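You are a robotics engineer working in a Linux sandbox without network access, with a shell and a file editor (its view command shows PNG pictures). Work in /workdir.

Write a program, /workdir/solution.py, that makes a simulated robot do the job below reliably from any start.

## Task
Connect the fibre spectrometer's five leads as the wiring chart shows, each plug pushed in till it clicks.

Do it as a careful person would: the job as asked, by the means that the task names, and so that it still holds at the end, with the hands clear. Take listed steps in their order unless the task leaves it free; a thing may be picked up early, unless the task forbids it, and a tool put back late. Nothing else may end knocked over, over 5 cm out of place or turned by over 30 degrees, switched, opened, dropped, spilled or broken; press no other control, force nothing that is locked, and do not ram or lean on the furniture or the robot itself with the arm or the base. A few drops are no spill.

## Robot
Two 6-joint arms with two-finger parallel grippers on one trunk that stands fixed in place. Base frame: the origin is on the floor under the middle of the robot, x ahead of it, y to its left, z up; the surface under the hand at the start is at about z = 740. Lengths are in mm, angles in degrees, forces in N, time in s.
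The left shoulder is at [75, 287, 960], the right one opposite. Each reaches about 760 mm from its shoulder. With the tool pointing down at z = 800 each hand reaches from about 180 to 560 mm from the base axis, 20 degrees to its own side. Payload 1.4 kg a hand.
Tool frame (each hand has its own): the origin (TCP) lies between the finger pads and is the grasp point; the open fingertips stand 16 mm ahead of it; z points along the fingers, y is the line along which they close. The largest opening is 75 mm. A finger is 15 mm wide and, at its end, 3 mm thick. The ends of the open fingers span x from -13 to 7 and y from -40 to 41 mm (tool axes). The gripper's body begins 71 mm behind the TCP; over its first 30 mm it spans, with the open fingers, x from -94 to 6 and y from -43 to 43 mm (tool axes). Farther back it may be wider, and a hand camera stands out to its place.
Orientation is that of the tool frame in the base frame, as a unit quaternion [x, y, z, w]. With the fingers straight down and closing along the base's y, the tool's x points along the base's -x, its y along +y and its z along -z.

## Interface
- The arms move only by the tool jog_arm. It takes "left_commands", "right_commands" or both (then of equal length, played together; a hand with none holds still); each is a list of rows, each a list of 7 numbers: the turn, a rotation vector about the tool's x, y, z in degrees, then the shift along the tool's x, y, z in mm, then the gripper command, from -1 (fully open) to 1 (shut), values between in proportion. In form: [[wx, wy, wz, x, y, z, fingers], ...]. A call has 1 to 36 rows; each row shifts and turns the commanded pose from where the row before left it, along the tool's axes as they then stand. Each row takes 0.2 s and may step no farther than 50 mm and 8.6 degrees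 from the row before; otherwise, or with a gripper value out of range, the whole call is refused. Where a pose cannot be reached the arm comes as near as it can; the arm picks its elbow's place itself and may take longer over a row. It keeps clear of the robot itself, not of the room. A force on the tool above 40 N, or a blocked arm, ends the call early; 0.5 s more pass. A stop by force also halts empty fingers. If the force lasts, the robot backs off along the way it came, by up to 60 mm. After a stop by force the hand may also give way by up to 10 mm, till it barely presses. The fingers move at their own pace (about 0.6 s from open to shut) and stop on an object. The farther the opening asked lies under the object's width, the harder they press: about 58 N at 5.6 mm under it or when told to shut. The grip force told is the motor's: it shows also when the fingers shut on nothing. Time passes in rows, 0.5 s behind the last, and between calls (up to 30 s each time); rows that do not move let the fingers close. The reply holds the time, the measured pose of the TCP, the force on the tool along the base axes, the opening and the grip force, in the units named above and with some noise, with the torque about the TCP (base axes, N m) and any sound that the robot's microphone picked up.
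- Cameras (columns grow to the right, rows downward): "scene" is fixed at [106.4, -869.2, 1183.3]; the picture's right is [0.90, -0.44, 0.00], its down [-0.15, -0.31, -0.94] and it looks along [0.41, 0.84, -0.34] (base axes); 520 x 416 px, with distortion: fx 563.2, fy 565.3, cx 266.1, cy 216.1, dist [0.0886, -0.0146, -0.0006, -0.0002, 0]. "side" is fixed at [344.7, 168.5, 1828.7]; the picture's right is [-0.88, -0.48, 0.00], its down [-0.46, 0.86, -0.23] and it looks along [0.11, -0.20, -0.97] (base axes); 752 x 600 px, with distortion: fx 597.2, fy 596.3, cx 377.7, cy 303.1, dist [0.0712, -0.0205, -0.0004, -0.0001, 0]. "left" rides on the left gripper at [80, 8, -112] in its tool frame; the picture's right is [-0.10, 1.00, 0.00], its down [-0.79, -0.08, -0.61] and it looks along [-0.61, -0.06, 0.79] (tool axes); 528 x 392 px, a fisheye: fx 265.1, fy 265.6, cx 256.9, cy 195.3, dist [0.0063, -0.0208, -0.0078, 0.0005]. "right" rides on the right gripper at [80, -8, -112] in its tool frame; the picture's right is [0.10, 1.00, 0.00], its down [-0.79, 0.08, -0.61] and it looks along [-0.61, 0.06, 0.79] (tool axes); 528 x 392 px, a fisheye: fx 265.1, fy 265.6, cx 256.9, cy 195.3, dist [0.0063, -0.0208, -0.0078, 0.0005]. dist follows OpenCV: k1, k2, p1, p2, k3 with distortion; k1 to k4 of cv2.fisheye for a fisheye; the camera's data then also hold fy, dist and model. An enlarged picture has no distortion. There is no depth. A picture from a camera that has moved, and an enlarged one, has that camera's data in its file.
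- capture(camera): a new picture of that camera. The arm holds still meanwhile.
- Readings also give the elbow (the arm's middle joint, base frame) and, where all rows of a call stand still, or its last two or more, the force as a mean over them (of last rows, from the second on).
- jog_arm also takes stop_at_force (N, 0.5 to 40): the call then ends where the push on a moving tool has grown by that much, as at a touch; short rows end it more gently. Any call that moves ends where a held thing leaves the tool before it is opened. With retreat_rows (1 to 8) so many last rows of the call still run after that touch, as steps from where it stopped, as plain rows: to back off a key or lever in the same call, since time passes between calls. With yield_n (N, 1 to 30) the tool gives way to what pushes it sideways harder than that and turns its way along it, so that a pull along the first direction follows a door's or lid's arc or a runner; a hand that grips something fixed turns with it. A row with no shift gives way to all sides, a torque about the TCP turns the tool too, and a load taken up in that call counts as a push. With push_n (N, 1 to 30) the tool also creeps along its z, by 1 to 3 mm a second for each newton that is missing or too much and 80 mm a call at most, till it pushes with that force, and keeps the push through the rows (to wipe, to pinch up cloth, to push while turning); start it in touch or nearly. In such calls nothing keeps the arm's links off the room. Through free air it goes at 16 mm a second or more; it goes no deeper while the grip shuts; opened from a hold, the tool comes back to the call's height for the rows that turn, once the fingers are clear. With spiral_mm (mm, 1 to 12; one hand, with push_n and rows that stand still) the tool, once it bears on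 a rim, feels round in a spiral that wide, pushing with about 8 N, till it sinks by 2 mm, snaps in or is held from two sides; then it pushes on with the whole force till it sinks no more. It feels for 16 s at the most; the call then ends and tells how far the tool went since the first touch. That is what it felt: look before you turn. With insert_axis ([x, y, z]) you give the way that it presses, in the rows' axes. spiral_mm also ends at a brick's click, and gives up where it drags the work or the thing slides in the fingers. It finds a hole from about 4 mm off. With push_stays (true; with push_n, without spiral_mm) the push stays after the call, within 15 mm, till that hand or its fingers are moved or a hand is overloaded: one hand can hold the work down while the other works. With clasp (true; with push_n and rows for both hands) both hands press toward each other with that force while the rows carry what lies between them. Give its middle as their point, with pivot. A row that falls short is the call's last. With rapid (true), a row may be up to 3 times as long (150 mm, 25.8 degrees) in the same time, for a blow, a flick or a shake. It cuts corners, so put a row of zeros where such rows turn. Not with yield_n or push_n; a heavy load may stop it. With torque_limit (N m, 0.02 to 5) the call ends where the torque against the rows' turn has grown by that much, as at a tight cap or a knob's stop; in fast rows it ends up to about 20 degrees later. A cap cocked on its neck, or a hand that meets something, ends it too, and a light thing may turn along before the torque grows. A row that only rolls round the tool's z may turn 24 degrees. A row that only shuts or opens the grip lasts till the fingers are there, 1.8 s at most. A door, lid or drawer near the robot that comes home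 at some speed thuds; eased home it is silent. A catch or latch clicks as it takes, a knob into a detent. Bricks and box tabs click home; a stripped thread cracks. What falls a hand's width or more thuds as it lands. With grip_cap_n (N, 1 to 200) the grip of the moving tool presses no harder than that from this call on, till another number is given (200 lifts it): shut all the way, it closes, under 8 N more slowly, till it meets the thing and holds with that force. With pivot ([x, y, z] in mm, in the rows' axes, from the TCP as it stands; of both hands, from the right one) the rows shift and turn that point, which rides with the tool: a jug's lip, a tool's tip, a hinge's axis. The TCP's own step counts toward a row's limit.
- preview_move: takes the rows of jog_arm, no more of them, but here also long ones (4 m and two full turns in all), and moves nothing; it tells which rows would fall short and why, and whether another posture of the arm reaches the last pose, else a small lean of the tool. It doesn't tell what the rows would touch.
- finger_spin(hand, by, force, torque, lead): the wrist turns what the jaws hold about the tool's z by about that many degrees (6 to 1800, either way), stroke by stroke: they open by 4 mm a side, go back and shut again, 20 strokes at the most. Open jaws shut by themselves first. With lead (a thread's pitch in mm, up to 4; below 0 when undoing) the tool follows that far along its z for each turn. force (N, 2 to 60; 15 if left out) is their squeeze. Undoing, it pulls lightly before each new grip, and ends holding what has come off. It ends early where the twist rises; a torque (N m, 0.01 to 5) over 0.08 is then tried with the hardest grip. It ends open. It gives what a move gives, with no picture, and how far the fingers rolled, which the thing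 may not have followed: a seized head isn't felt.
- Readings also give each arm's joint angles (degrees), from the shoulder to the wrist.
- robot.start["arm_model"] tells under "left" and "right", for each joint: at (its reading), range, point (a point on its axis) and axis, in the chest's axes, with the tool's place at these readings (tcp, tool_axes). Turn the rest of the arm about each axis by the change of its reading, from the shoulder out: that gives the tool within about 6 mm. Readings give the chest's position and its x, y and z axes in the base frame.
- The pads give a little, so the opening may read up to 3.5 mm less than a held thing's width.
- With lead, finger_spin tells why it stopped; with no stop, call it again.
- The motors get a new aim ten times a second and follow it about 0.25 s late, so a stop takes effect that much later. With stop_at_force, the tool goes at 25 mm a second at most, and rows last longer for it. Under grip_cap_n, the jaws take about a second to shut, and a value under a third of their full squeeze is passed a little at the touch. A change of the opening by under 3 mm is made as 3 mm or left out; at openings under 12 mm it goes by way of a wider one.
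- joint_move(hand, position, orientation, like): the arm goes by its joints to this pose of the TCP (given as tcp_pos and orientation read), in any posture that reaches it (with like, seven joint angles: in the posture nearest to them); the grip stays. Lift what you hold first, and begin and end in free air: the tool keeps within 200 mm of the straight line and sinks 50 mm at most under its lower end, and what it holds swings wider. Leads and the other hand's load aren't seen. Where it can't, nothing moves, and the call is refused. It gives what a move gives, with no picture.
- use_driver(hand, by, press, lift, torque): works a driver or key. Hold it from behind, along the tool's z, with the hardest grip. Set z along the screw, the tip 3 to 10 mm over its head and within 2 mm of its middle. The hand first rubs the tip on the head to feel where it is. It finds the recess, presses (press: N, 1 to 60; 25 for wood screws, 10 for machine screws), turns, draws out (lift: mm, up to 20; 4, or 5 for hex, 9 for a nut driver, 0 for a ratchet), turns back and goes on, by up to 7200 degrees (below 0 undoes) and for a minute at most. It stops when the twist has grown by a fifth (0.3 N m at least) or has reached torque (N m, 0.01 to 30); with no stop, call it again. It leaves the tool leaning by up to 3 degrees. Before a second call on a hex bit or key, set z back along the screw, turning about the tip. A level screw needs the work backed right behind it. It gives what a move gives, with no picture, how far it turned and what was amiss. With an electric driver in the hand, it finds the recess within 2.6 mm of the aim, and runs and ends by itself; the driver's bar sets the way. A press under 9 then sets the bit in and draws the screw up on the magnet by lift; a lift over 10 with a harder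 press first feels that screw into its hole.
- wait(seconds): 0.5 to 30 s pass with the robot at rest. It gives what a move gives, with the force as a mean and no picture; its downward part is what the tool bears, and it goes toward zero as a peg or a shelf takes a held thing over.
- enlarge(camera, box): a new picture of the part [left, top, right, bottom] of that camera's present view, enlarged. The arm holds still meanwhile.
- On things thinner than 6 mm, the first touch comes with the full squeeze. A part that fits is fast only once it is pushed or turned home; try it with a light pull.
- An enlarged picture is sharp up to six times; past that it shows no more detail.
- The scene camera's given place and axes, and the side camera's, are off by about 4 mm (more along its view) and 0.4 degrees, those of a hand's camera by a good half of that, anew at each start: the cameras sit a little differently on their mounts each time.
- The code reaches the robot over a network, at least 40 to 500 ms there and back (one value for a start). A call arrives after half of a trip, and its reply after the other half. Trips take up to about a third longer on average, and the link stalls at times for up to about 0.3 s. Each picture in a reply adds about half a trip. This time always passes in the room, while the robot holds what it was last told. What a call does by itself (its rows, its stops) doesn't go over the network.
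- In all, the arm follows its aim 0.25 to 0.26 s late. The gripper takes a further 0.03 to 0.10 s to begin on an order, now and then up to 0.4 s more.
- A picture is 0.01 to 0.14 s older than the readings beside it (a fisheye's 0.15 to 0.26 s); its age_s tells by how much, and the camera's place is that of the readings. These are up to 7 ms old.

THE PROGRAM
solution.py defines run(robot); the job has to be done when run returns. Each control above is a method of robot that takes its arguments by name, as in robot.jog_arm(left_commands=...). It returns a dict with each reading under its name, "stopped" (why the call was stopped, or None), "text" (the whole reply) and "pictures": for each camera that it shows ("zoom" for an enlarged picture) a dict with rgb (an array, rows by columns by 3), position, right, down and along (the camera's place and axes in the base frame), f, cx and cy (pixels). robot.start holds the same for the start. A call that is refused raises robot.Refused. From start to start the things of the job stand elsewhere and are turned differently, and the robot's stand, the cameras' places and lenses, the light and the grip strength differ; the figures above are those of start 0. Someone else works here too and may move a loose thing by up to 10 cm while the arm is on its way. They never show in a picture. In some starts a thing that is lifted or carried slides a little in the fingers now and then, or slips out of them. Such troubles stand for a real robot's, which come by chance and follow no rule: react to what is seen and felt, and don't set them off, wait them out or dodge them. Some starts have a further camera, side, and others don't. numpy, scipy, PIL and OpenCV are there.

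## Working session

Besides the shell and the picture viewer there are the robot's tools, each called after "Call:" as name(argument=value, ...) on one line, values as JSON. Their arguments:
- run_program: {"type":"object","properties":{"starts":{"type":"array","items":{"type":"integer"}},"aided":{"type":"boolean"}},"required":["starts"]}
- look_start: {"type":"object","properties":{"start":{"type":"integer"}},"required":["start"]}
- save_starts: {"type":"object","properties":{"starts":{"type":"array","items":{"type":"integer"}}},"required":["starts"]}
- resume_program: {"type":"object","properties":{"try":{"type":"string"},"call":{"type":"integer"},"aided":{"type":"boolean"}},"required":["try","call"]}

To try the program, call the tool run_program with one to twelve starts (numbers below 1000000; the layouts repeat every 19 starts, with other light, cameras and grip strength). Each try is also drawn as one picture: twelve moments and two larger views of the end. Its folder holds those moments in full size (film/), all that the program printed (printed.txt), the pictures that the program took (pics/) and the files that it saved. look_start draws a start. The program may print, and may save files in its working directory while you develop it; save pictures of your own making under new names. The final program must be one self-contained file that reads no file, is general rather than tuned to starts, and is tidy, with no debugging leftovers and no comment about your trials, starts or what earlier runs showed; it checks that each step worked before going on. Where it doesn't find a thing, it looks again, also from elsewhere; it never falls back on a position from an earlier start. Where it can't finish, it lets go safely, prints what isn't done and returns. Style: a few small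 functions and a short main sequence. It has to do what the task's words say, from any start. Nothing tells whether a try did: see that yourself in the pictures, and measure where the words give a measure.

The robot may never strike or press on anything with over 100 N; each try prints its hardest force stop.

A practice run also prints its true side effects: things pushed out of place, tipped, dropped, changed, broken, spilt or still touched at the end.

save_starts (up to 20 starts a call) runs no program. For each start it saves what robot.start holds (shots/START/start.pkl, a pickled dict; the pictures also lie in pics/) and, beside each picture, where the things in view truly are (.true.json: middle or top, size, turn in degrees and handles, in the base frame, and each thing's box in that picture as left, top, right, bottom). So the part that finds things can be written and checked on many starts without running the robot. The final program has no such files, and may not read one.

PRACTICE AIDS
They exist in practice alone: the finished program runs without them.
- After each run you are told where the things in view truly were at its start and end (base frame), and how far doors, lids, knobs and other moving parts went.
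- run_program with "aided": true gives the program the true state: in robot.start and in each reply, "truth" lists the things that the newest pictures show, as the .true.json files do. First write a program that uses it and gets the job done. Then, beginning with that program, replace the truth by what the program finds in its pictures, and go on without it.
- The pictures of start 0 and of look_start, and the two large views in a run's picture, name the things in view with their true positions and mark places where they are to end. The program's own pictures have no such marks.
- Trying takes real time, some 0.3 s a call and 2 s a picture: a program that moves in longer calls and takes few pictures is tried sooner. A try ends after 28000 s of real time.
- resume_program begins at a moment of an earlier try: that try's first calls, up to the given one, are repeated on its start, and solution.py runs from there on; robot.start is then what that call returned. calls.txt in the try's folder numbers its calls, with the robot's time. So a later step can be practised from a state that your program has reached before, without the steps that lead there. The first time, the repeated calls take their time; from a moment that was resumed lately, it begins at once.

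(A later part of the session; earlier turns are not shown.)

View /workdir/view/m_side0.jpg

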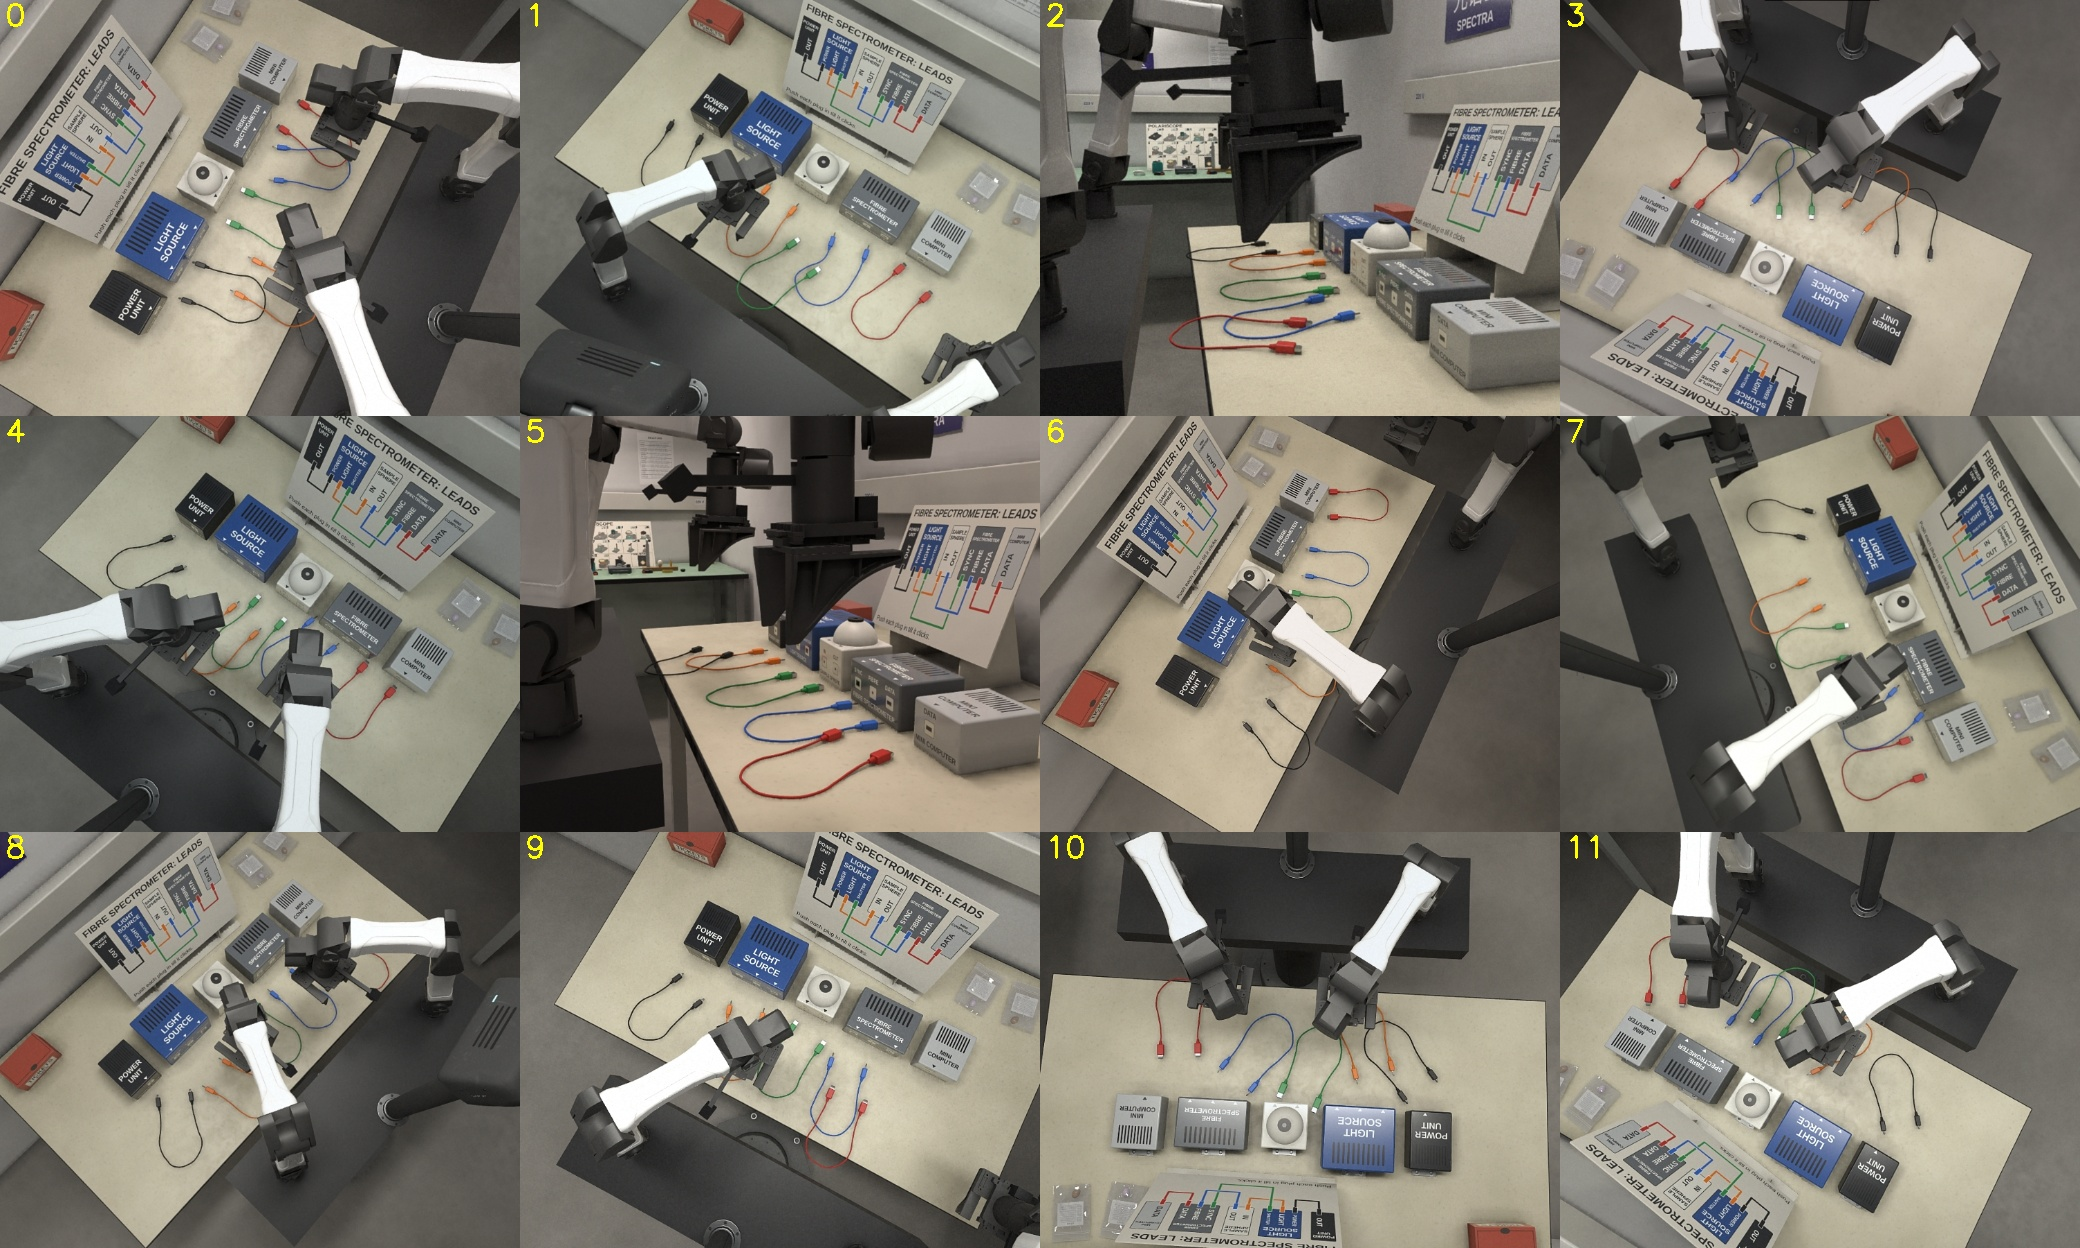

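View /workdir/view/m_scene0.jpg

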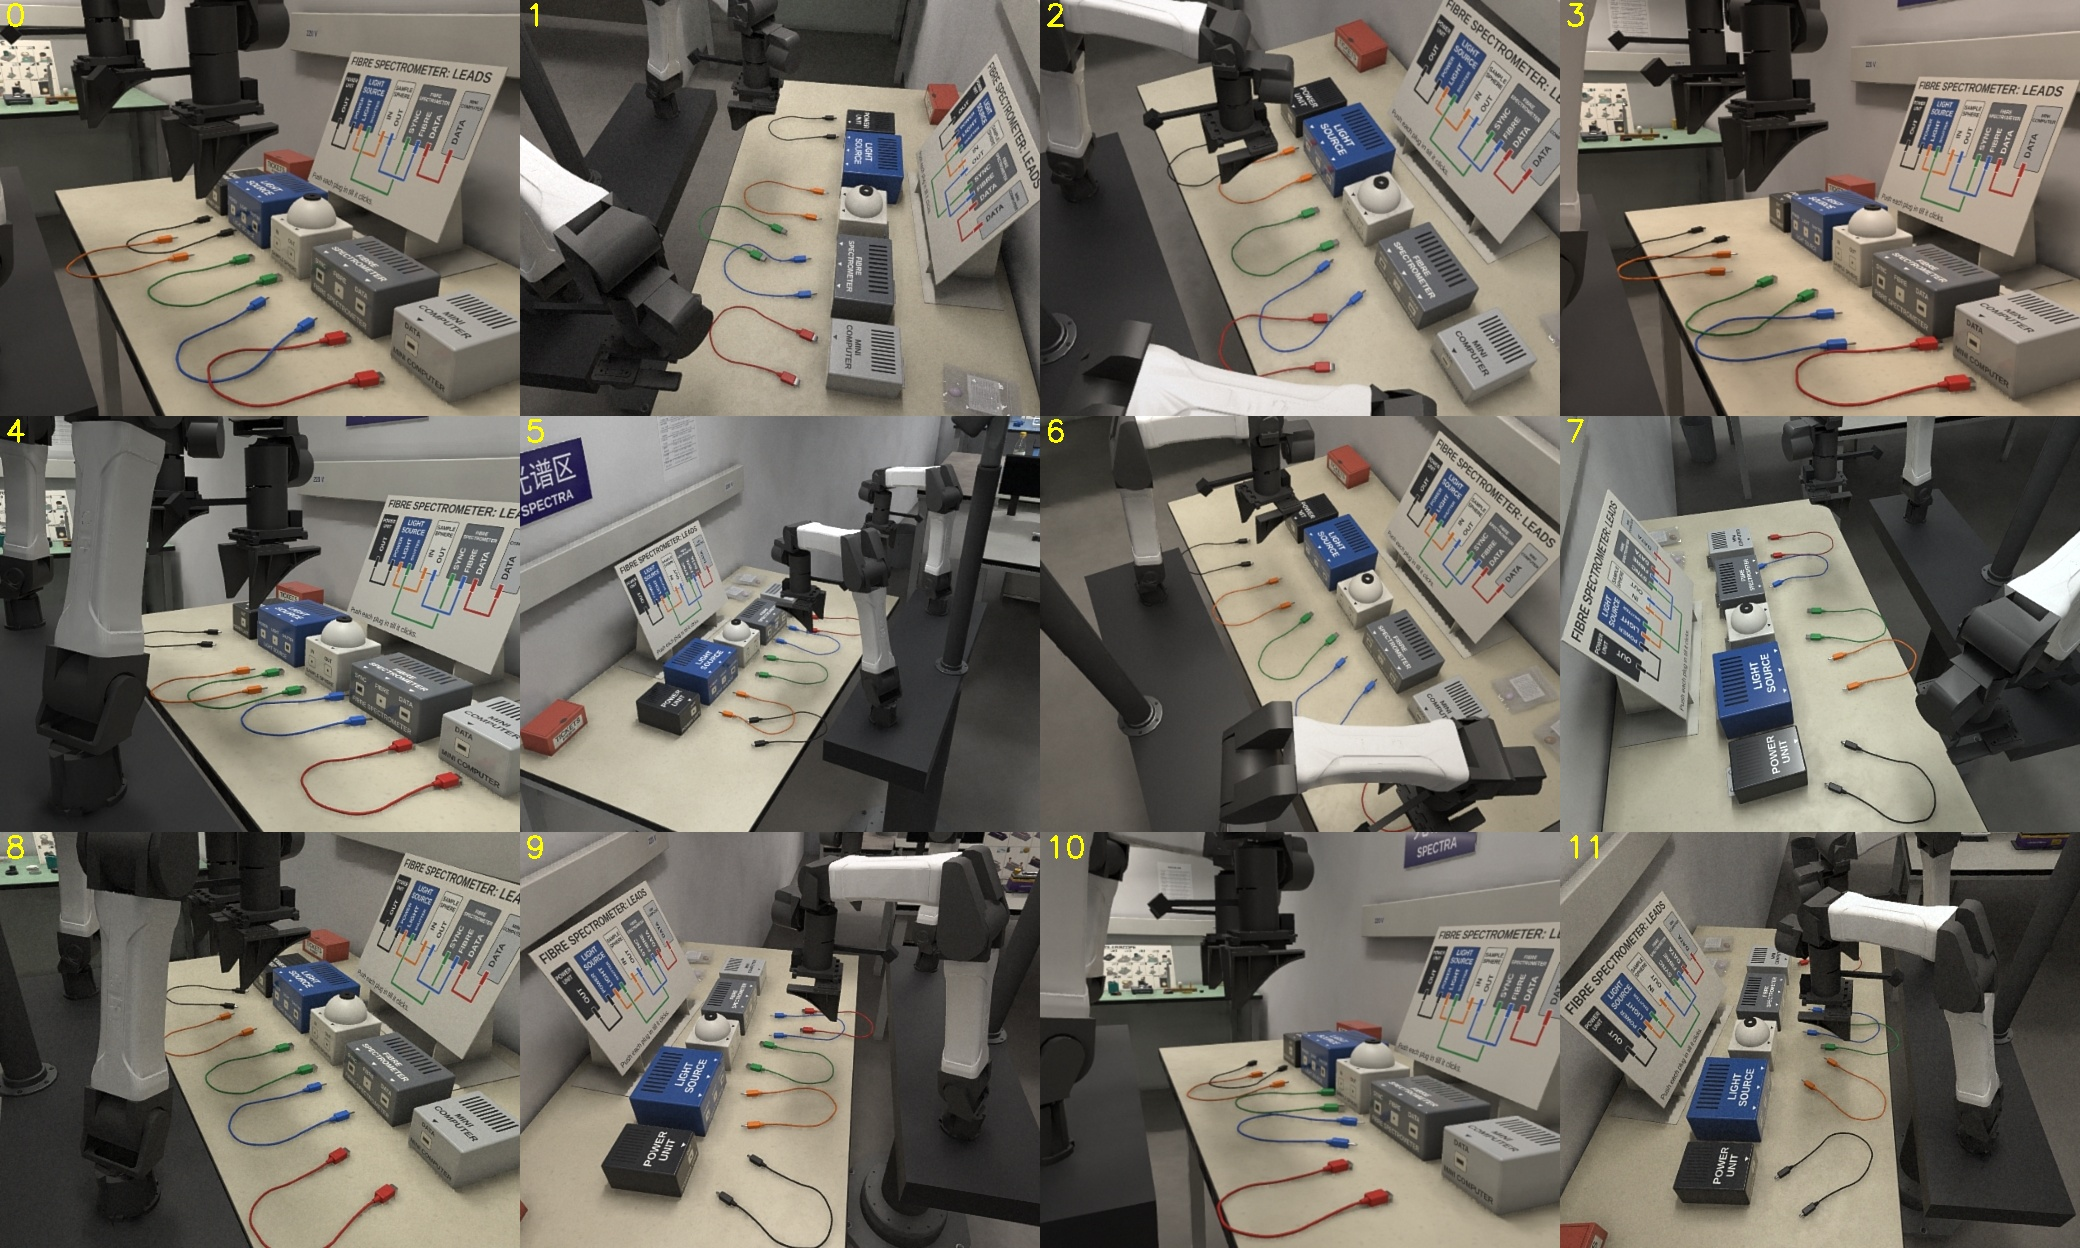

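```bash
cd /workdir && cat > dev/tr.py <<'E'
import json,glob
names=set()
for s in range(20):
    T={}
    for f in glob.glob(f'shots/{s}/pics/*.true.json'):
        for t in json.load(open(f))['things']:
            names.add(t['name'])
            T[(t['name'],tuple(t['centre']))]=t
    print(s,' '.join(f"{t['name'][:3]}({t['centre'][0]:.0f},{t['centre'][1]:.0f},{t['centre'][2]:.0f},{t['yaw']+90:.0f},{t['tilt']})" for k,t in sorted(T.items()) if 'plug' in t['name']))
print(names)
E
python3 dev/tr.py
cat > solution.py <<'E'
import numpy as np, pickle
def run(robot):
    print(robot.start.get('truth'))
    print([a for a in dir(robot) if not a.startswith('_')])
    out=[]
    for cam,box in [('scene',[300,40,520,240]),('scene',[200,160,320,270]),('scene',[270,220,390,340]),('scene',[380,290,480,390]),('scene',[300,310,390,400]),('right',[180,150,300,280]),('right',[190,195,290,245]),('side',[250,150,450,330])]:
        r=robot.enlarge(camera=cam,box=box)
        p=r['pictures']['zoom']
        print(r['text'],{k:(v.shape if k=='rgb' else v) for k,v in p.items()}, list(r.keys()))
    r=robot.jog_arm(right_commands=[[0,0,0,0,0,-5,-1]]*2)
    print(r['text'],list(r['pictures']), list(r.keys()))
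    r=robot.preview_move(right_commands=[[0,-40,0,0,0,0,-1],[0,0,0,0,0,100,-1],[0,0,0,0,0,600,-1]])
    print(r)
E
```

```text
0 bla(508,245,746,9,90) bla(524,150,746,9,90) blu(454,-148,746,23,90) blu(490,-236,747,21,89) gre(498,15,746,5,90) gre(506,-80,746,5,90) ora(400,73,746,1,90) ora(400,169,747,1,89) red(492,-380,746,-9,90) red(507,-286,746,-7,90)
1 bla(504,504,746,7,90) bla(516,409,746,7,90) blu(477,-65,746,13,90) blu(498,-158,746,13,90) gre(373,-69,747,-22,89) gre(409,20,746,-22,90) ora(490,71,746,-6,90) ora(501,166,746,-6,90) red(484,-346,746,-16,90) red(510,-253,746,-16,90)
2 bla(421,439,746,7,90) bla(433,344,746,7,90) blu(457,-3,746,16,90) blu(484,-96,746,16,90) gre(485,39,746,0,90) gre(485,135,746,0,90) ora(523,326,746,1,90) ora(524,230,746,1,90) red(359,-194,746,-23,90) red(397,-106,746,-23,90)
3 bla(375,455,746,18,90) bla(406,364,746,17,90) blu(425,-164,746,-16,90) blu(453,-72,747,-15,90) gre(412,92,746,25,90) gre(453,5,746,25,90) ora(350,175,746,-22,90) ora(387,262,746,-18,90) red(513,-307,746,-15,90) red(537,-214,746,-15,90)
4 bla(442,320,746,-32,90) bla(493,401,746,-32,90) blu(519,-159,746,-16,90) blu(544,-66,746,-16,90) gre(486,-4,746,-5,90) gre(495,91,746,-5,90) ora(422,35,746,-10,90) ora(446,130,746,-11,90) red(515,-348,746,-7,90) red(526,-252,746,-7,90)
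5 bla(351,400,746,37,90) bla(409,323,746,37,90) blu(522,-174,746,-1,90) blu(524,-78,746,-1,90) gre(484,122,746,12,90) gre(504,28,746,12,90) ora(490,333,746,6,90) ora(499,237,746,6,90) red(447,-191,746,20,90) red(480,-281,746,20,90)
6 bla(329,400,746,-16,90) bla(356,492,746,-16,90) blu(425,-19,746,21,90) blu(459,-108,746,21,90) gre(405,146,746,18,90) gre(435,54,746,18,90) ora(374,209,746,-3,90) ora(379,305,746,-3,90) red(452,-249,746,29,90) red(499,-333,746,29,90)
7 bla(447,304,746,-37,90) bla(505,381,746,-37,90) blu(511,-242,746,23,90) blu(548,-330,746,23,90) gre(424,-104,746,-15,90) gre(449,-12,746,-15,90) ora(400,162,746,6,90) ora(409,66,746,6,90) red(475,-468,746,-5,90) red(483,-372,746,-5,90)
8 bla(397,346,746,-37,90) bla(455,423,746,-37,90) blu(435,-53,746,3,90) blu(440,-149,746,3,90) gre(439,105,746,4,90) gre(446,9,746,4,90) ora(372,295,746,13,90) ora(394,202,746,13,90) red(381,-234,746,14,90) red(405,-327,746,14,90)
9 bla(433,362,746,-23,90) bla(472,450,746,-23,90) blu(462,-47,746,9,90) blu(477,-142,746,9,90) gre(480,-2,746,-9,90) gre(495,92,746,-9,90) ora(461,275,746,15,90) ora(485,182,746,15,90) red(381,-85,747,4,90) red(388,-181,746,4,90)
10 bla(458,376,746,38,90) bla(517,301,746,38,90) blu(464,-162,746,-35,90) blu(519,-83,746,-35,90) gre(517,-6,746,-20,90) gre(549,84,746,-20,90) ora(443,271,746,16,90) ora(469,179,746,16,90) red(424,-232,746,6,90) red(433,-327,746,6,90)
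11 bla(384,414,746,39,90) bla(444,339,746,39,90) blu(407,-177,746,-6,90) blu(416,-82,746,-6,90) gre(357,-124,746,-2,90) gre(361,-28,746,-2,90) ora(354,25,746,-35,90) ora(409,104,746,-35,90) red(421,-329,746,28,90) red(465,-414,746,28,90)
12 bla(419,473,746,26,90) bla(459,386,746,20,90) blu(440,-132,746,-24,90) blu(479,-45,746,-24,90) gre(469,46,746,-2,90) gre(473,142,746,-2,90) ora(460,206,746,-16,90) ora(486,297,746,-11,90) red(507,-303,746,-13,90) red(529,-210,746,-13,90)
13 bla(371,300,746,-28,90) bla(417,384,746,-28,90) blu(448,-239,746,-9,90) blu(462,-144,746,-9,90) gre(406,49,746,18,90) gre(436,-42,746,18,90) ora(439,130,746,-12,90) ora(459,224,746,-12,90) red(439,-386,746,-11,90) red(457,-292,746,-11,90)
14 bla(470,408,746,-23,90) bla(508,496,746,-23,90) blu(446,-6,746,7,90) blu(464,-101,746,8,90) gre(383,126,746,23,90) gre(419,35,746,24,90) ora(466,153,746,-5,90) ora(475,248,746,-5,90) red(455,-288,746,-2,90) red(458,-192,746,-2,90)
15 bla(409,92,746,-3,90) bla(414,187,746,-3,90) blu(427,-155,746,2,90) blu(429,-251,746,1,90) gre(345,-14,746,25,90) gre(389,-98,746,24,90) ora(385,52,746,18,90) ora(415,-40,746,18,90) red(363,-467,746,-17,90) red(392,-375,746,-17,90)
16 bla(363,341,746,-16,90) bla(389,434,746,-16,90) blu(471,-153,746,-19,90) blu(501,-62,746,-19,90) gre(392,-76,746,-26,90) gre(444,7,746,-30,90) ora(393,185,746,-10,90) ora(410,280,746,-10,90) red(494,-259,746,16,90) red(520,-351,746,16,90)
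17 bla(387,287,746,-32,90) bla(438,369,746,-32,90) blu(440,-268,746,-13,90) blu(462,-175,746,-13,90) gre(468,-69,746,-25,90) gre(510,18,746,-25,90) ora(371,182,746,37,90) ora(426,102,746,38,90) red(489,-446,746,-27,90) red(532,-360,746,-27,90)
18 bla(418,360,746,8,90) bla(431,265,746,8,90) blu(480,-149,746,-5,90) blu(488,-53,746,-5,90) gre(403,-89,746,-22,90) gre(439,0,746,-22,90) ora(362,151,746,12,90) ora(382,57,746,12,90) red(434,-338,746,18,90) red(463,-429,746,18,90)
19 bla(508,245,746,9,90) bla(524,150,746,9,90) blu(454,-148,746,23,90) blu(490,-236,747,21,89) gre(498,15,746,5,90) gre(506,-80,746,5,90) ora(400,73,746,1,90) ora(400,169,747,1,89) red(492,-380,746,-9,90) red(507,-286,746,-7,90)
{'shutter lead', 'blue plug', 'black plug', 'data lead', 'fibre lead', 'power lead', 'green plug', 'red plug', 'orange plug'}
```

Call:
run_program(starts=[0], aided=true)

```text
start 0: the program ran to its end; ended at 2 s after 10 calls; force stops 0; side effects: none; picture: runs/002_start0/film.png
truly, at the start (base frame, mm): power lead middle [400.0, 178.0, 743.0]; black plug middle [508.0, 245.0, 746.0], turned -81.0 degrees; black plug middle [524.0, 150.0, 746.0], turned -81.0 degrees; fibre lead middle [280.0, 120.0, 742.0]; orange plug middle [400.0, 169.0, 747.0], turned -89.0 degrees; orange plug middle [400.0, 73.0, 746.0], turned -89.0 degrees; shutter lead middle [383.0, -42.0, 743.0]; green plug middle [498.0, 15.0, 746.0], turned -85.0 degrees; green plug middle [506.0, -80.0, 746.0], turned -85.0 degrees; fibre lead middle [361.0, -239.0, 743.0]; blue plug middle [454.0, -148.0, 746.0], turned -67.0 degrees; blue plug middle [490.0, -236.0, 747.0], turned -69.0 degrees; data lead middle [384.0, -312.0, 743.0]; red plug middle [507.0, -286.0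, 746.0], turned -97.0 degrees; red plug middle [492.0, -380.0, 746.0], turned -99.0 degrees
truly, at the end (base frame, mm): power lead middle [400.0, 178.0, 743.0]; black plug middle [508.0, 245.0, 746.0], turned -81.0 degrees; black plug middle [524.0, 150.0, 746.0], turned -81.0 degrees; fibre lead middle [280.0, 120.0, 742.0]; orange plug middle [400.0, 169.0, 747.0], turned -89.0 degrees; orange plug middle [400.0, 73.0, 746.0], turned -89.0 degrees; shutter lead middle [383.0, -42.0, 743.0]; green plug middle [498.0, 15.0, 746.0], turned -85.0 degrees; green plug middle [506.0, -80.0, 746.0], turned -85.0 degrees; fibre lead middle [361.0, -239.0, 743.0]; blue plug middle [454.0, -148.0, 746.0], turned -67.0 degrees; blue plug middle [490.0, -236.0, 747.0], turned -69.0 degrees; data lead middle [384.0, -312.0, 743.0]; red plug middle [507.0, -286.0, 746.0], turned -97.0 degrees; red plug middle [492.0, -380.0, 746.0], turned -99.0 degrees
rom here)', 'right hand would fall short': 'row 3 (row 3: the arm is stretched; short by 137.0 mm and 0.0 degrees; no clear posture reaches the last pose from here)', 'truth': [{'name': 'power lead', 'centre': [400.0, 178.0, 743.0], 'corners': [[486.0, 241.0, 746.0], [330.0, 200.0, 742.0], [350.0, 131.0, 742.0], [502.0, 147.0, 746.0]], 'top_z': 746.0}, {'name': 'black plug', 'centre': [508.0, 245.0, 746.0], 'size': [13.0, 13.0, 48.0], 'yaw': -81.0, 'tilt': 90, 'foot_top_z': [740.0, 753.0]}, {'name': 'black plug', 'centre': [524.0, 150.0, 746.0], 'size': [13.0, 13.0, 48.0], 'yaw': -81.0, 'tilt': 90, 'foot_top_z': [740.0, 753.0]}, {'name': 'fibre lead', 'centre': [280.0, 120.0, 742.0], 'corners': [[376.0, 169.0, 746.0], [226.0, 161.0, 740.0], [223.0, 80.0, 740.0], [376.0, 73.0, 746.0]], 'top_z': 746.0}, {'name': 'orange plug',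 'centre': [400.0, 169.0, 747.0], 'size': [13.0, 13.0, 52.0], 'yaw': -89.0, 'tilt': 89, 'foot_top_z': [740.0, 753.0]}, {'name': 'orange plug', 'centre': [400.0, 73.0, 746.0], 'size': [13.0, 13.0, 52.0], 'yaw': -89.0, 'tilt': 90, 'foot_top_z': [740.0, 753.0]}, {'name': 'shutter lead', 'centre': [383.0, -42.0, 743.0], 'corners': [[474.0, 13.0, 746.0], [316.0, -15.0, 742.0], [329.0, -86.0, 742.0], [483.0, -82.0, 746.0]], 'top_z': 746.0}, {'name': 'green plug', 'centre': [498.0, 15.0, 746.0], 'size': [17.0, 13.0, 51.0], 'yaw': -85.0, 'tilt': 90, 'foot_top_z': [740.0, 753.0]}, {'name': 'green plug', 'centre': [506.0, -80.0, 746.0], 'size': [17.0, 13.0, 51.0], 'yaw': -85.0, 'tilt': 90, 'foot_top_z': [740.0, 753.0]}, {'name': 'fibre lead', 'centre': [361.0, -239.0, 743.0], 'corners': [[432.0, -158.0, 746.0], [296.0, -222.0, 742.0], [319.0, -297.0, 742.0], [468.0, -245.0, 747.0]], 'top_z': 747.0}, {'name': 'blue plug', 'centre': [454.0, -148.0, 746.0], 'size': [13.0, 13.0, 52.0], 'yaw': -67.0, 'tilt': 90, 'foot_top_z': [740.0, 753.0]}, {'name': 'blue plug', 'centre': [490.0, -236.0, 747.0], 'size': [13.0, 13.0, 52.0], 'yaw': -69.0, 'tilt': 89, 'foot_top_z': [740.0, 753.0]}, {'name': 'data lead', 'centre': [384.0, -312.0, 743.0], 'corners': [[333.0, -260.0, 744.0], [328.0, -344.0, 743.0], [471.0, -377.0, 746.0], [486.0, -283.0, 746.0]], 'top_z': 746.0}, {'name': 'red plug', 'centre': [507.0, -286.0, 746.0], 'size': [17.0, 13.0, 47.0], 'yaw': -97.0, 'tilt': 90, 'foot_top_z': [740.0, 753.0]}, {'name': 'red plug', 'centre': [492.0, -380.0, 746.0], 'size': [17.0, 13.0, 47.0], 'yaw': -99.0, 'tilt': 90, 'foot_top_z': [740.0, 753.0]}], 'pictures': {}}
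```

```bash
cd /workdir && ls runs/002_start0 runs/002_start0/* && cat runs/002_start0/calls.txt && tail -n +2 runs/002_start0/printed.txt | cut -c1-700; cd runs/002_start0/pics; python3 -c "
import cv2,glob,numpy as np
fs=sorted(glob.glob('*zoom*.png'))
ims=[cv2.imread(f) for f in fs]
print([i.shape for i in ims])
def pad(i):
    s=min(640/i.shape[1],520/i.shape[0]); i=cv2.resize(i,None,fx=s,fy=s,interpolation=cv2.INTER_AREA); o=np.zeros((520,640,3),np.uint8); o[:i.shape[0],:i.shape[1]]=i; return o
ims=[pad(i) for i in ims]+[np.zeros((520,640,3),np.uint8)]
cv2.imwrite('/workdir/view/a.jpg',np.vstack([np.hstack(ims[i*3:i*3+3]) for i in range(3)]))
"
```

```text
runs/002_start0/calls.txt
runs/002_start0/film.png
runs/002_start0/printed.txt
runs/002_start0/solution.py

runs/002_start0:
calls.txt
film
film.png
pics
printed.txt
solution.py

runs/002_start0/film:
00_0s.png
01_0s.png
02_0s.png
03_0s.png
04_0s.png
05_0s.png
06_2s.png
07_2s.png
08_2s.png
09_2s.png
10_2s.png
11_2s.png

runs/002_start0/pics:
000_left.json
000_left.png
000_right.json
000_right.png
000_scene.json
000_scene.png
000_side.json
000_side.png
001_zoom.json
001_zoom.png
002_zoom.json
002_zoom.png
003_zoom.json
003_zoom.png
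004_zoom.json
004_zoom.png
005_zoom.json
005_zoom.png
006_zoom.json
006_zoom.png
007_zoom.json
007_zoom.png
008_zoom.json
008_zoom.png
1 0.1 s enlarge
2 0.2 s enlarge
3 0.4 s enlarge
4 0.5 s enlarge
5 0.7 s enlarge
6 0.8 s enlarge
7 1.0 s enlarge
8 1.2 s enlarge
9 2.2 s jog_arm
10 2.3 s preview_move
['Refused', 'start']
2.11 times; it has an f, cx and cy of its own {'position': array([ 106.4, -869.2, 1183.3]), 'right': array([ 0.8972, -0.4416,  0.    ]), 'down': array([-0.1511, -0.3071, -0.9396]), 'along': array([ 0.4149,  0.843 , -0.3422]), 'f': 1189.3, 'cx': -39.3, 'cy': 367.0, 'age_s': 0.051, 'rgb': (417, 520, 3)} ['stopped', 'text', '2.11 times; it has an f, cx and cy of its own', 'truth', 'pictures']
3.81 times; it has an f, cx and cy of its own {'position': array([ 106.4, -869.2, 1183.3]), 'right': array([ 0.8972, -0.4416,  0.    ]), 'down': array([-0.1511, -0.3071, -0.9396]), 'along': array([ 0.4149,  0.843 , -0.3422]), 'f': 2145.3, 'cx': 283.0, 'cy': 212.6, 'age_s': 0.078, 'rgb': (417, 520, 3)} ['stopped', 'text', '3.81 times; it has an f, cx and cy of its own', 'truth', 'pictures']
3.50 times; it has an f, cx and cy of its own {'position': array([ 106.4, -869.2, 1183.3]), 'right': array([ 0.8972, -0.4416,  0.    ]), 'down': array([-0.1511, -0.3071, -0.9396]), 'along': array([ 0.4149,  0.843 , -0.3422]), 'f': 1972.6, 'cx': 37.1, 'cy': -13.6, 'age_s': 0.105, 'rgb': (417, 520, 3)} ['stopped', 'text', '3.50 times; it has an f, cx and cy of its own', 'truth', 'pictures']
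4.23 times; it has an f, cx and cy of its own {'position': array([ 106.4, -869.2, 1183.3]), 'right': array([ 0.8972, -0.4416,  0.    ]), 'down': array([-0.1511, -0.3071, -0.9396]), 'along': array([ 0.4149,  0.843 , -0.3422]), 'f': 2380.5, 'cx': -424.4, 'cy': -307.5, 'age_s': 0.046, 'rgb': (417, 520, 3)} ['stopped', 'text', '4.23 times; it has an f, cx and cy of its own', 'truth', 'pictures']
4.71 times; it has an f, cx and cy of its own {'position': array([ 106.4, -869.2, 1183.3]), 'right': array([ 0.8972, -0.4416,  0.    ]), 'down': array([-0.1511, -0.3071, -0.9396]), 'along': array([ 0.4149,  0.843 , -0.3422]), 'f': 2651.4, 'cx': -109.2, 'cy': -437.8, 'age_s': 0.073, 'rgb': (417, 520, 3)} ['stopped', 'text', '4.71 times; it has an f, cx and cy of its own', 'truth', 'pictures']
3.85 times; it has an f, cx and cy of its own {'position': array([ 238.6, -241. , 1102.7]), 'right': array([-0.0984,  0.9952,  0.0028]), 'down': array([0.7883, 0.0762, 0.6105]), 'along': array([ 0.6074,  0.0623, -0.792 ]), 'f': 1020.1, 'cx': 334.9, 'cy': 180.7, 'age_s': 0.199, 'rgb': (528, 528, 3)} ['stopped', 'text', '3.85 times; it has an f, cx and cy of its own', 'truth', 'pictures']
5.14 times; it has an f, cx and cy of its own {'position': array([ 238.6, -241. , 1102.7]), 'right': array([-0.0984,  0.9952,  0.0028]), 'down': array([0.7883, 0.0762, 0.6105]), 'along': array([ 0.6074,  0.0623, -0.792 ]), 'f': 1361.5, 'cx': 355.2, 'cy': 132.9, 'age_s': 0.193, 'rgb': (528, 528, 3)} ['stopped', 'text', '5.14 times; it has an f, cx and cy of its own', 'truth', 'pictures']
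3.34 times; it has an f, cx and cy of its own {'position': array([ 344.7,  168.5, 1828.7]), 'right': array([-0.8793, -0.4762,  0.    ]), 'down': array([-0.464 ,  0.8567, -0.2255]), 'along': array([ 0.1074, -0.1983, -0.9742]), 'f': 1993.0, 'cx': 467.7, 'cy': 508.9, 'age_s': 0.051, 'rgb': (599, 752, 3)} ['stopped', 'text', '3.34 times; it has an f, cx and cy of its own', 'truth', 'pictures']
clock: 2.2
left_tcp_pos: [261.1, 82.3, 1021.0]
left_orientation: [0.001, 1.0, 0.002, 0.002]
left_ft_force: [-0.6, 0.3, 0.8]
left_wrist_torque: [0.01, -0.01, -0.04]
left_finger_gap: 75.2
left_gripper_force: 0.1
left_joint angles: [41.7, 13.0, 0.0, 80.6, 86.4, 90.2, 41.6]
left_elbow: [118.9, 247.0, 1217.1]
right_tcp_pos: [317.9, -233.9, 1000.3]
right_orientation: [-0.001, 1.0, 0.001, 0.0]
right_ft_force: [-0.3, -0.6, -1.9]
right_wrist_torque: [0.01, -0.02, 0.03]
right_finger_gap: 75.2
right_gripper_force: 0.1
right_joint angles: [12.3, 8.2, 0.0, 91.3, 80.6, 89.9, 12.2]
right_elbow: [116.0, -288.0, 1221.1]
right joints allow a turn about the tool's z of: [110.0, -140.0]
chest position: [0.2, -0.0, 960.1]
chest axes: [[1.0, 0.0, 0.0], [0.0, 1.0, 0.0], [0.0, 0.0, 1.0]] [] ['stopped', 'text', 'clock', 'left_tcp_pos', 'left_orientation', 'left_ft_force', 'left_wrist_torque', 'left_finger_gap', 'left_gripper_force', 'left_joint angles', 'left_elbow', 'right_tcp_pos', 'right_orientation', 'right_ft_force', 'right_wrist_torque', 'right_finger_gap', 'right_gripper_force', 'right_joint angles', 'right_elbow', "right joints allow a turn about the tool's z of", 'chest position', 'chest axes', 'truth', 'pictures']
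{'stopped': None, 'text': 'right hand would fall short: row 3 (row 3: the arm is stretched; short by 137.0 mm and 0.0 degrees; no clear posture reaches the last pose from here)', 'right hand would fall short': 'row 3 (row 3: the arm is stretched; short by 137.0 mm and 0.0 degrees; no clear posture reaches the last pose from here)', 'truth': [{'name': 'power lead', 'centre': [400.0, 178.0, 743.0], 'corners': [[486.0, 241.0, 746.0], [330.0, 200.0, 742.0], [350.0, 131.0, 742.0], [502.0, 147.0, 746.0]], 'top_z': 746.0}, {'name': 'black plug', 'centre': [508.0, 245.0, 746.0], 'size': [13.0, 13.0, 48.0], 'yaw': -81.0, 'tilt': 90, 'foot_top_z': [740.0, 753.0]}, {'name': 'black plug', 'centre': [524
[(417, 520, 3), (417, 520, 3), (417, 520, 3), (417, 520, 3), (417, 520, 3), (528, 528, 3), (528, 528, 3), (599, 752, 3)]
```

View /workdir/view/a.jpg

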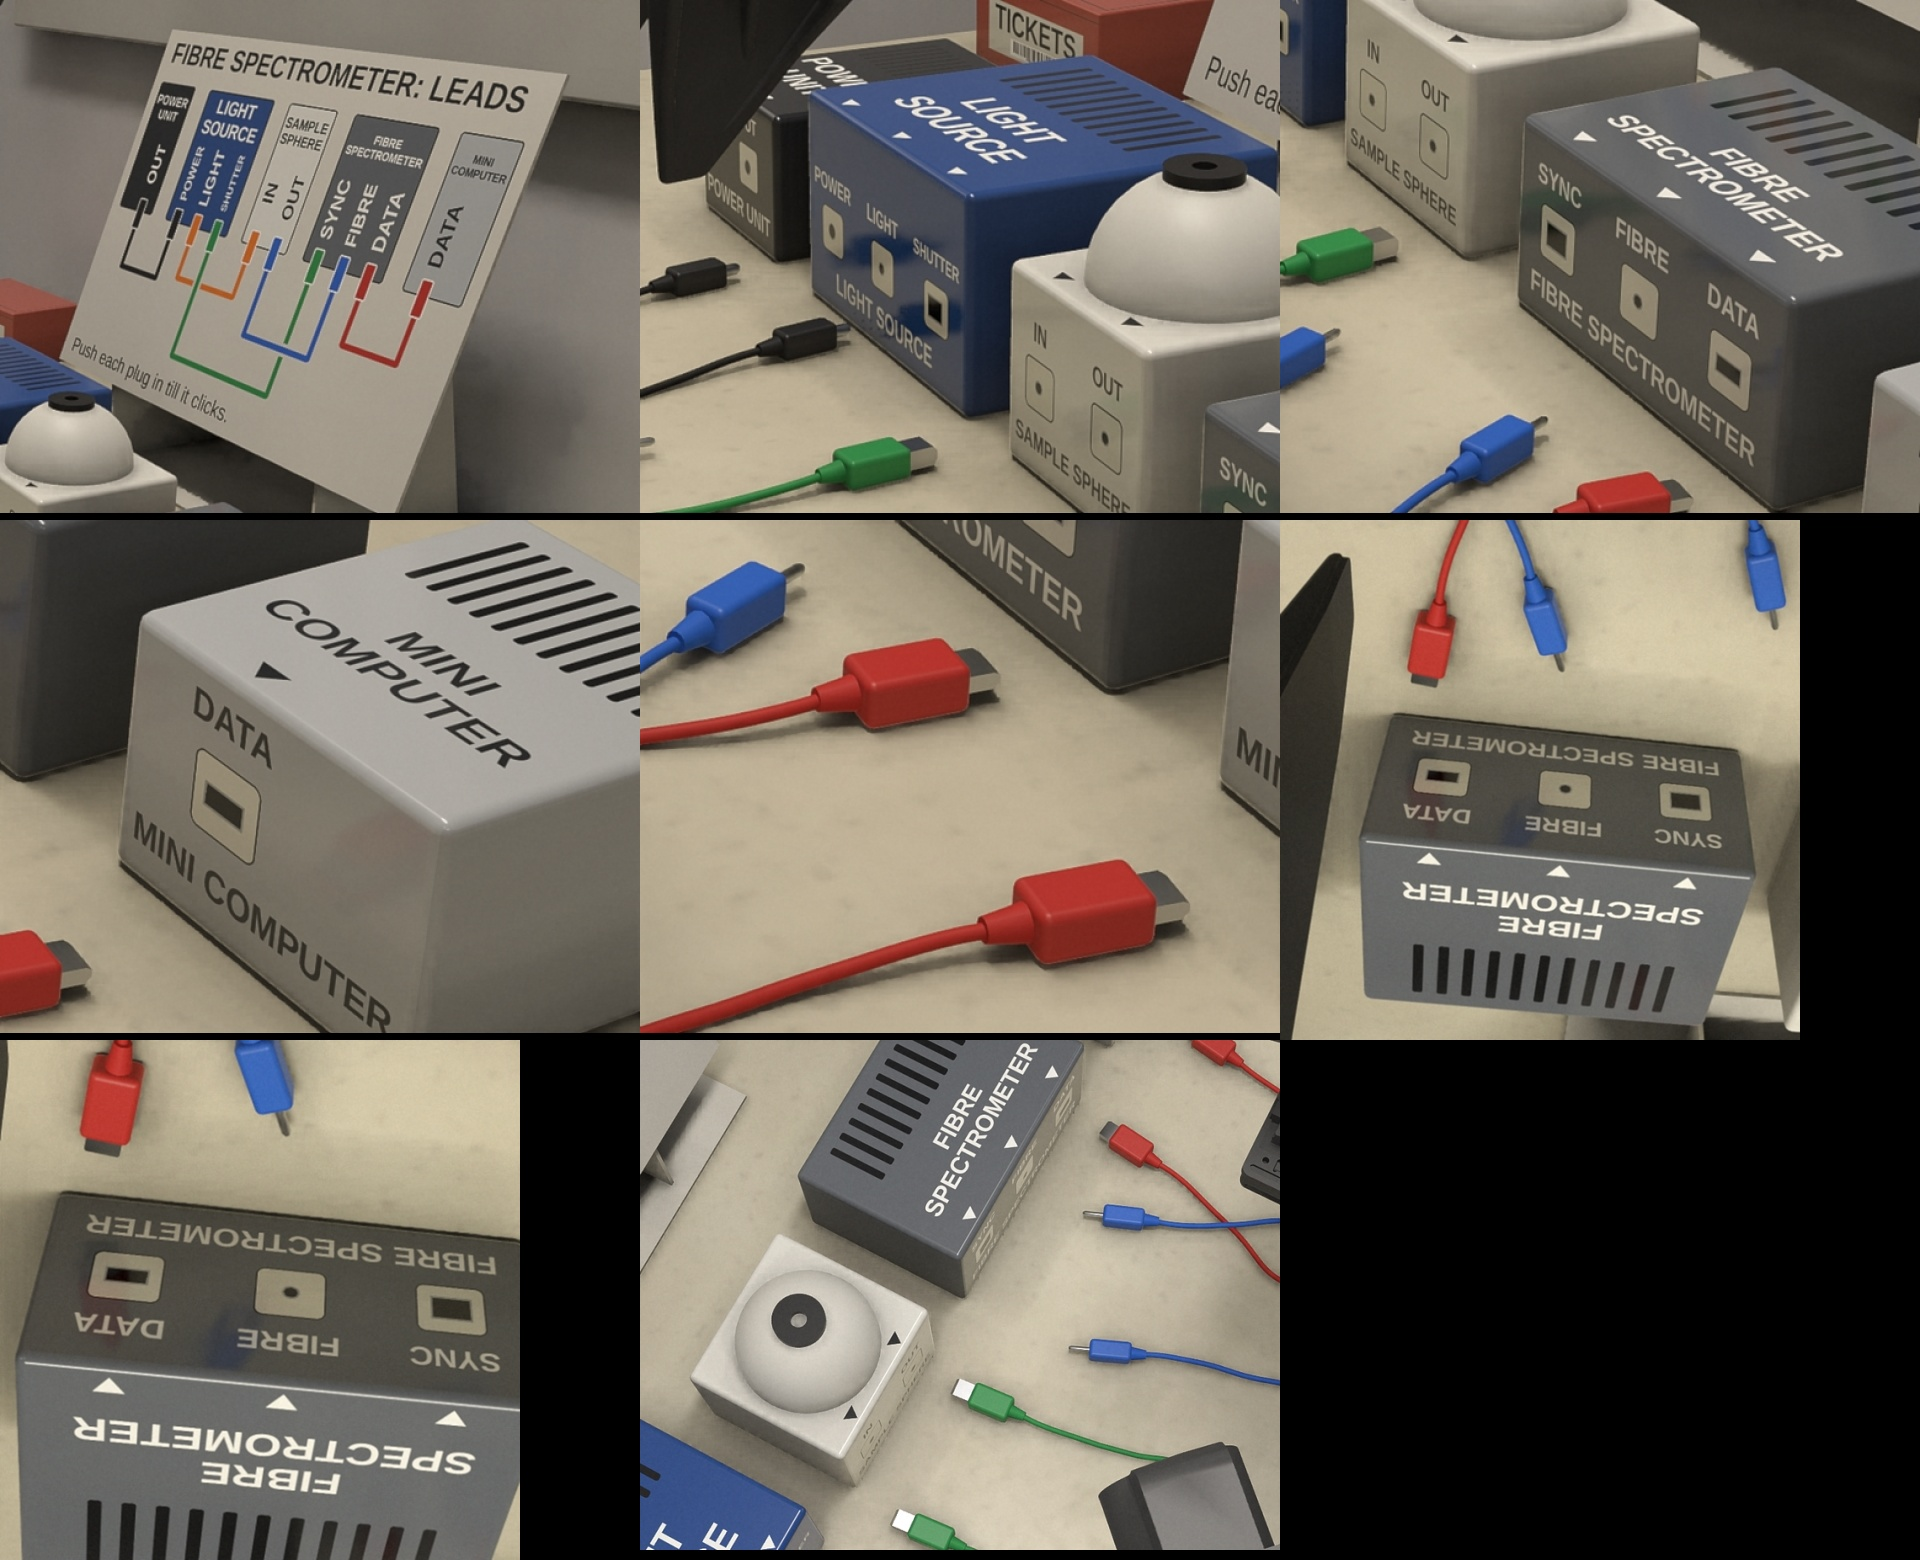

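```bash
cd /workdir && cat > dev/base.py <<'E'
import numpy as np, pickle, time
from scipy.spatial.transform import Rotation as Rot
def tool_R(yaw,lean,roll=0):
    return (Rot.from_euler('z',yaw,degrees=True)*Rot.from_euler('x',roll,degrees=True)*Rot.from_euler('y',180-lean,degrees=True)).as_matrix()
class Hand:
    def __init__(s,robot,side):
        s.robot,s.side=robot,side; s.r=robot.start; s.cp,s.cR=s.pose(); s.grip=-1
    def pose(s):
        return np.array(s.r[s.side+'_tcp_pos']),Rot.from_quat(s.r[s.side+'_orientation']).as_matrix()
    def go(s,p,R,step=30,hold=0,grip=None,**kw):
        if grip is not None: s.grip=grip
        p=np.array(p,float)
        w=Rot.from_matrix(s.cR.T@R).as_rotvec(degrees=True)
        n=int(max(1,np.ceil(np.linalg.norm(p-s.cp)/step),np.ceil(np.linalg.norm(w)/6)))
        rows=[];Rk=s.cR
        for i in range(n):
            rows.append([*map(float,w/n),*map(float,Rk.T@(p-s.cp)/n),s.grip]); Rk=Rk@Rot.from_rotvec(w/n,degrees=True).as_matrix()
        rows+=[[0,0,0,0,0,0,s.grip]]*hold
        s.r=s.robot.jog_arm(**{s.side+'_commands':rows},**kw)
        s.cp,s.cR=p,R
        return s.r
    def show(s,tag=''):
        p,R=s.pose()
        print(tag,s.side,'t',s.r['clock'],'cmd',s.cp.round(1),'err',(p-s.cp).round(1),Rot.from_matrix(R@s.cR.T).as_rotvec(degrees=True).round(1),'F',s.r[s.side+'_ft_force'],'q',s.r[s.side+'_joint angles'],'gap',s.r[s.side+'_finger_gap'],s.r['stopped'] or '')
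E
cat dev/base.py > solution.py; cat >> solution.py <<'E'
def run(robot):
    data=[]
    t0=time.time()
    for side,sg in (('right',-1),('left',1)):
        h=Hand(robot,side)
        if side=='right':
            l=Hand(robot,'left'); l.go([330,400,950],tool_R(0,20)); l.show()
        else: h=l
        for (x,y,z,yaw,lean) in [(430,300,900,0,35),(430,150,900,0,35),(430,0,900,0,35),(490,0,810,0,35),(490,100,810,0,35),(490,200,810,0,35),(490,300,810,0,35),(490,300,810,25,35),(490,300,810,-25,35),(420,200,810,0,20),(420,200,810,0,50),(520,200,900,0,20)]:
            h.go([x,y*sg,z],tool_R(yaw,lean),hold=2); h.show()
            a=robot.capture(camera=side)
            b=robot.enlarge(camera=side,box=[157,95,357,295])
            data.append((side,h.r,a['pictures'][side],b['pictures']['zoom']))
        print(a['text'],time.time()-t0)
        h.go([490,200*sg,810],tool_R(0,35),hold=2); h.show()
        if side=='right':
          for d in ([0,0,0],[0,1,0],[0,1,0],[0,1,0],[0,1,0],[0,1,0],[0,-1,0],[0,-1,0],[0,-1,0],[0,-1,0],[0,-1,0],[0,0,1],[0,0,1],[0,0,1],[0,0,1],[0,0,2],[0,0,2],[0,0,2],[0,0,-2],[0,0,-2],[0,0,-2],[0,0,-2],[2,0,0],[2,0,0],[2,0,0],[2,0,0],[-2,0,0],[-2,0,0],[-2,0,0]):
            h.go(h.cp+d,h.cR); h.show(str(d))
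        h.go([330,400*sg,950],tool_R(0,20))
    pickle.dump((robot.start,data),open('data.pkl','wb'))
    print(' '*3000)
E
```

```text
(no output)
```

Call:
run_program(starts=[0])

```text
start 0: the program ran to its end; ended at 91 s after 106 calls; force stops 0; side effects: none; picture: runs/003_start0/film.png
truly, at the start (base frame, mm): power lead middle [400.0, 178.0, 743.0]; black plug middle [508.0, 245.0, 746.0], turned -81.0 degrees; black plug middle [524.0, 150.0, 746.0], turned -81.0 degrees; fibre lead middle [280.0, 120.0, 742.0]; orange plug middle [400.0, 169.0, 747.0], turned -89.0 degrees; orange plug middle [400.0, 73.0, 746.0], turned -89.0 degrees; shutter lead middle [383.0, -42.0, 743.0]; green plug middle [498.0, 15.0, 746.0], turned -85.0 degrees; green plug middle [506.0, -80.0, 746.0], turned -85.0 degrees; fibre lead middle [361.0, -239.0, 743.0]; blue plug middle [454.0, -148.0, 746.0], turned -67.0 degrees; blue plug middle [490.0, -236.0, 747.0], turned -69.0 degrees; data lead middle [384.0, -312.0, 743.0]; red plug middle [507.0, -286.0, 746.0], turned -97.0 degrees; red plug middle [492.0, -380.0, 746.0], turned -99.0 degrees
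truly, at the end (base frame, mm): power lead middle [400.0, 178.0, 743.0]; black plug middle [508.0, 245.0, 746.0], turned -81.0 degrees; black plug middle [524.0, 150.0, 746.0], turned -81.0 degrees; fibre lead middle [280.0, 120.0, 742.0]; orange plug middle [400.0, 169.0, 747.0], turned -89.0 degrees; orange plug middle [400.0, 73.0, 746.0], turned -89.0 degrees; shutter lead middle [383.0, -42.0, 743.0]; green plug middle [498.0, 15.0, 746.0], turned -85.0 degrees; green plug middle [506.0, -80.0, 746.0], turned -85.0 degrees; fibre lead middle [361.0, -239.0, 743.0]; blue plug middle [454.0, -148.0, 746.0], turned -67.0 degrees; blue plug middle [490.0, -236.0, 747.0], turned -69.0 degrees; data lead middle [384.0, -312.0, 743.0]; red plug middle [507.0, -286.0, 746.0], turned -97.0 degrees; red plug middle [492.0, -380.0, 746.0], turned -99.0 degrees
```

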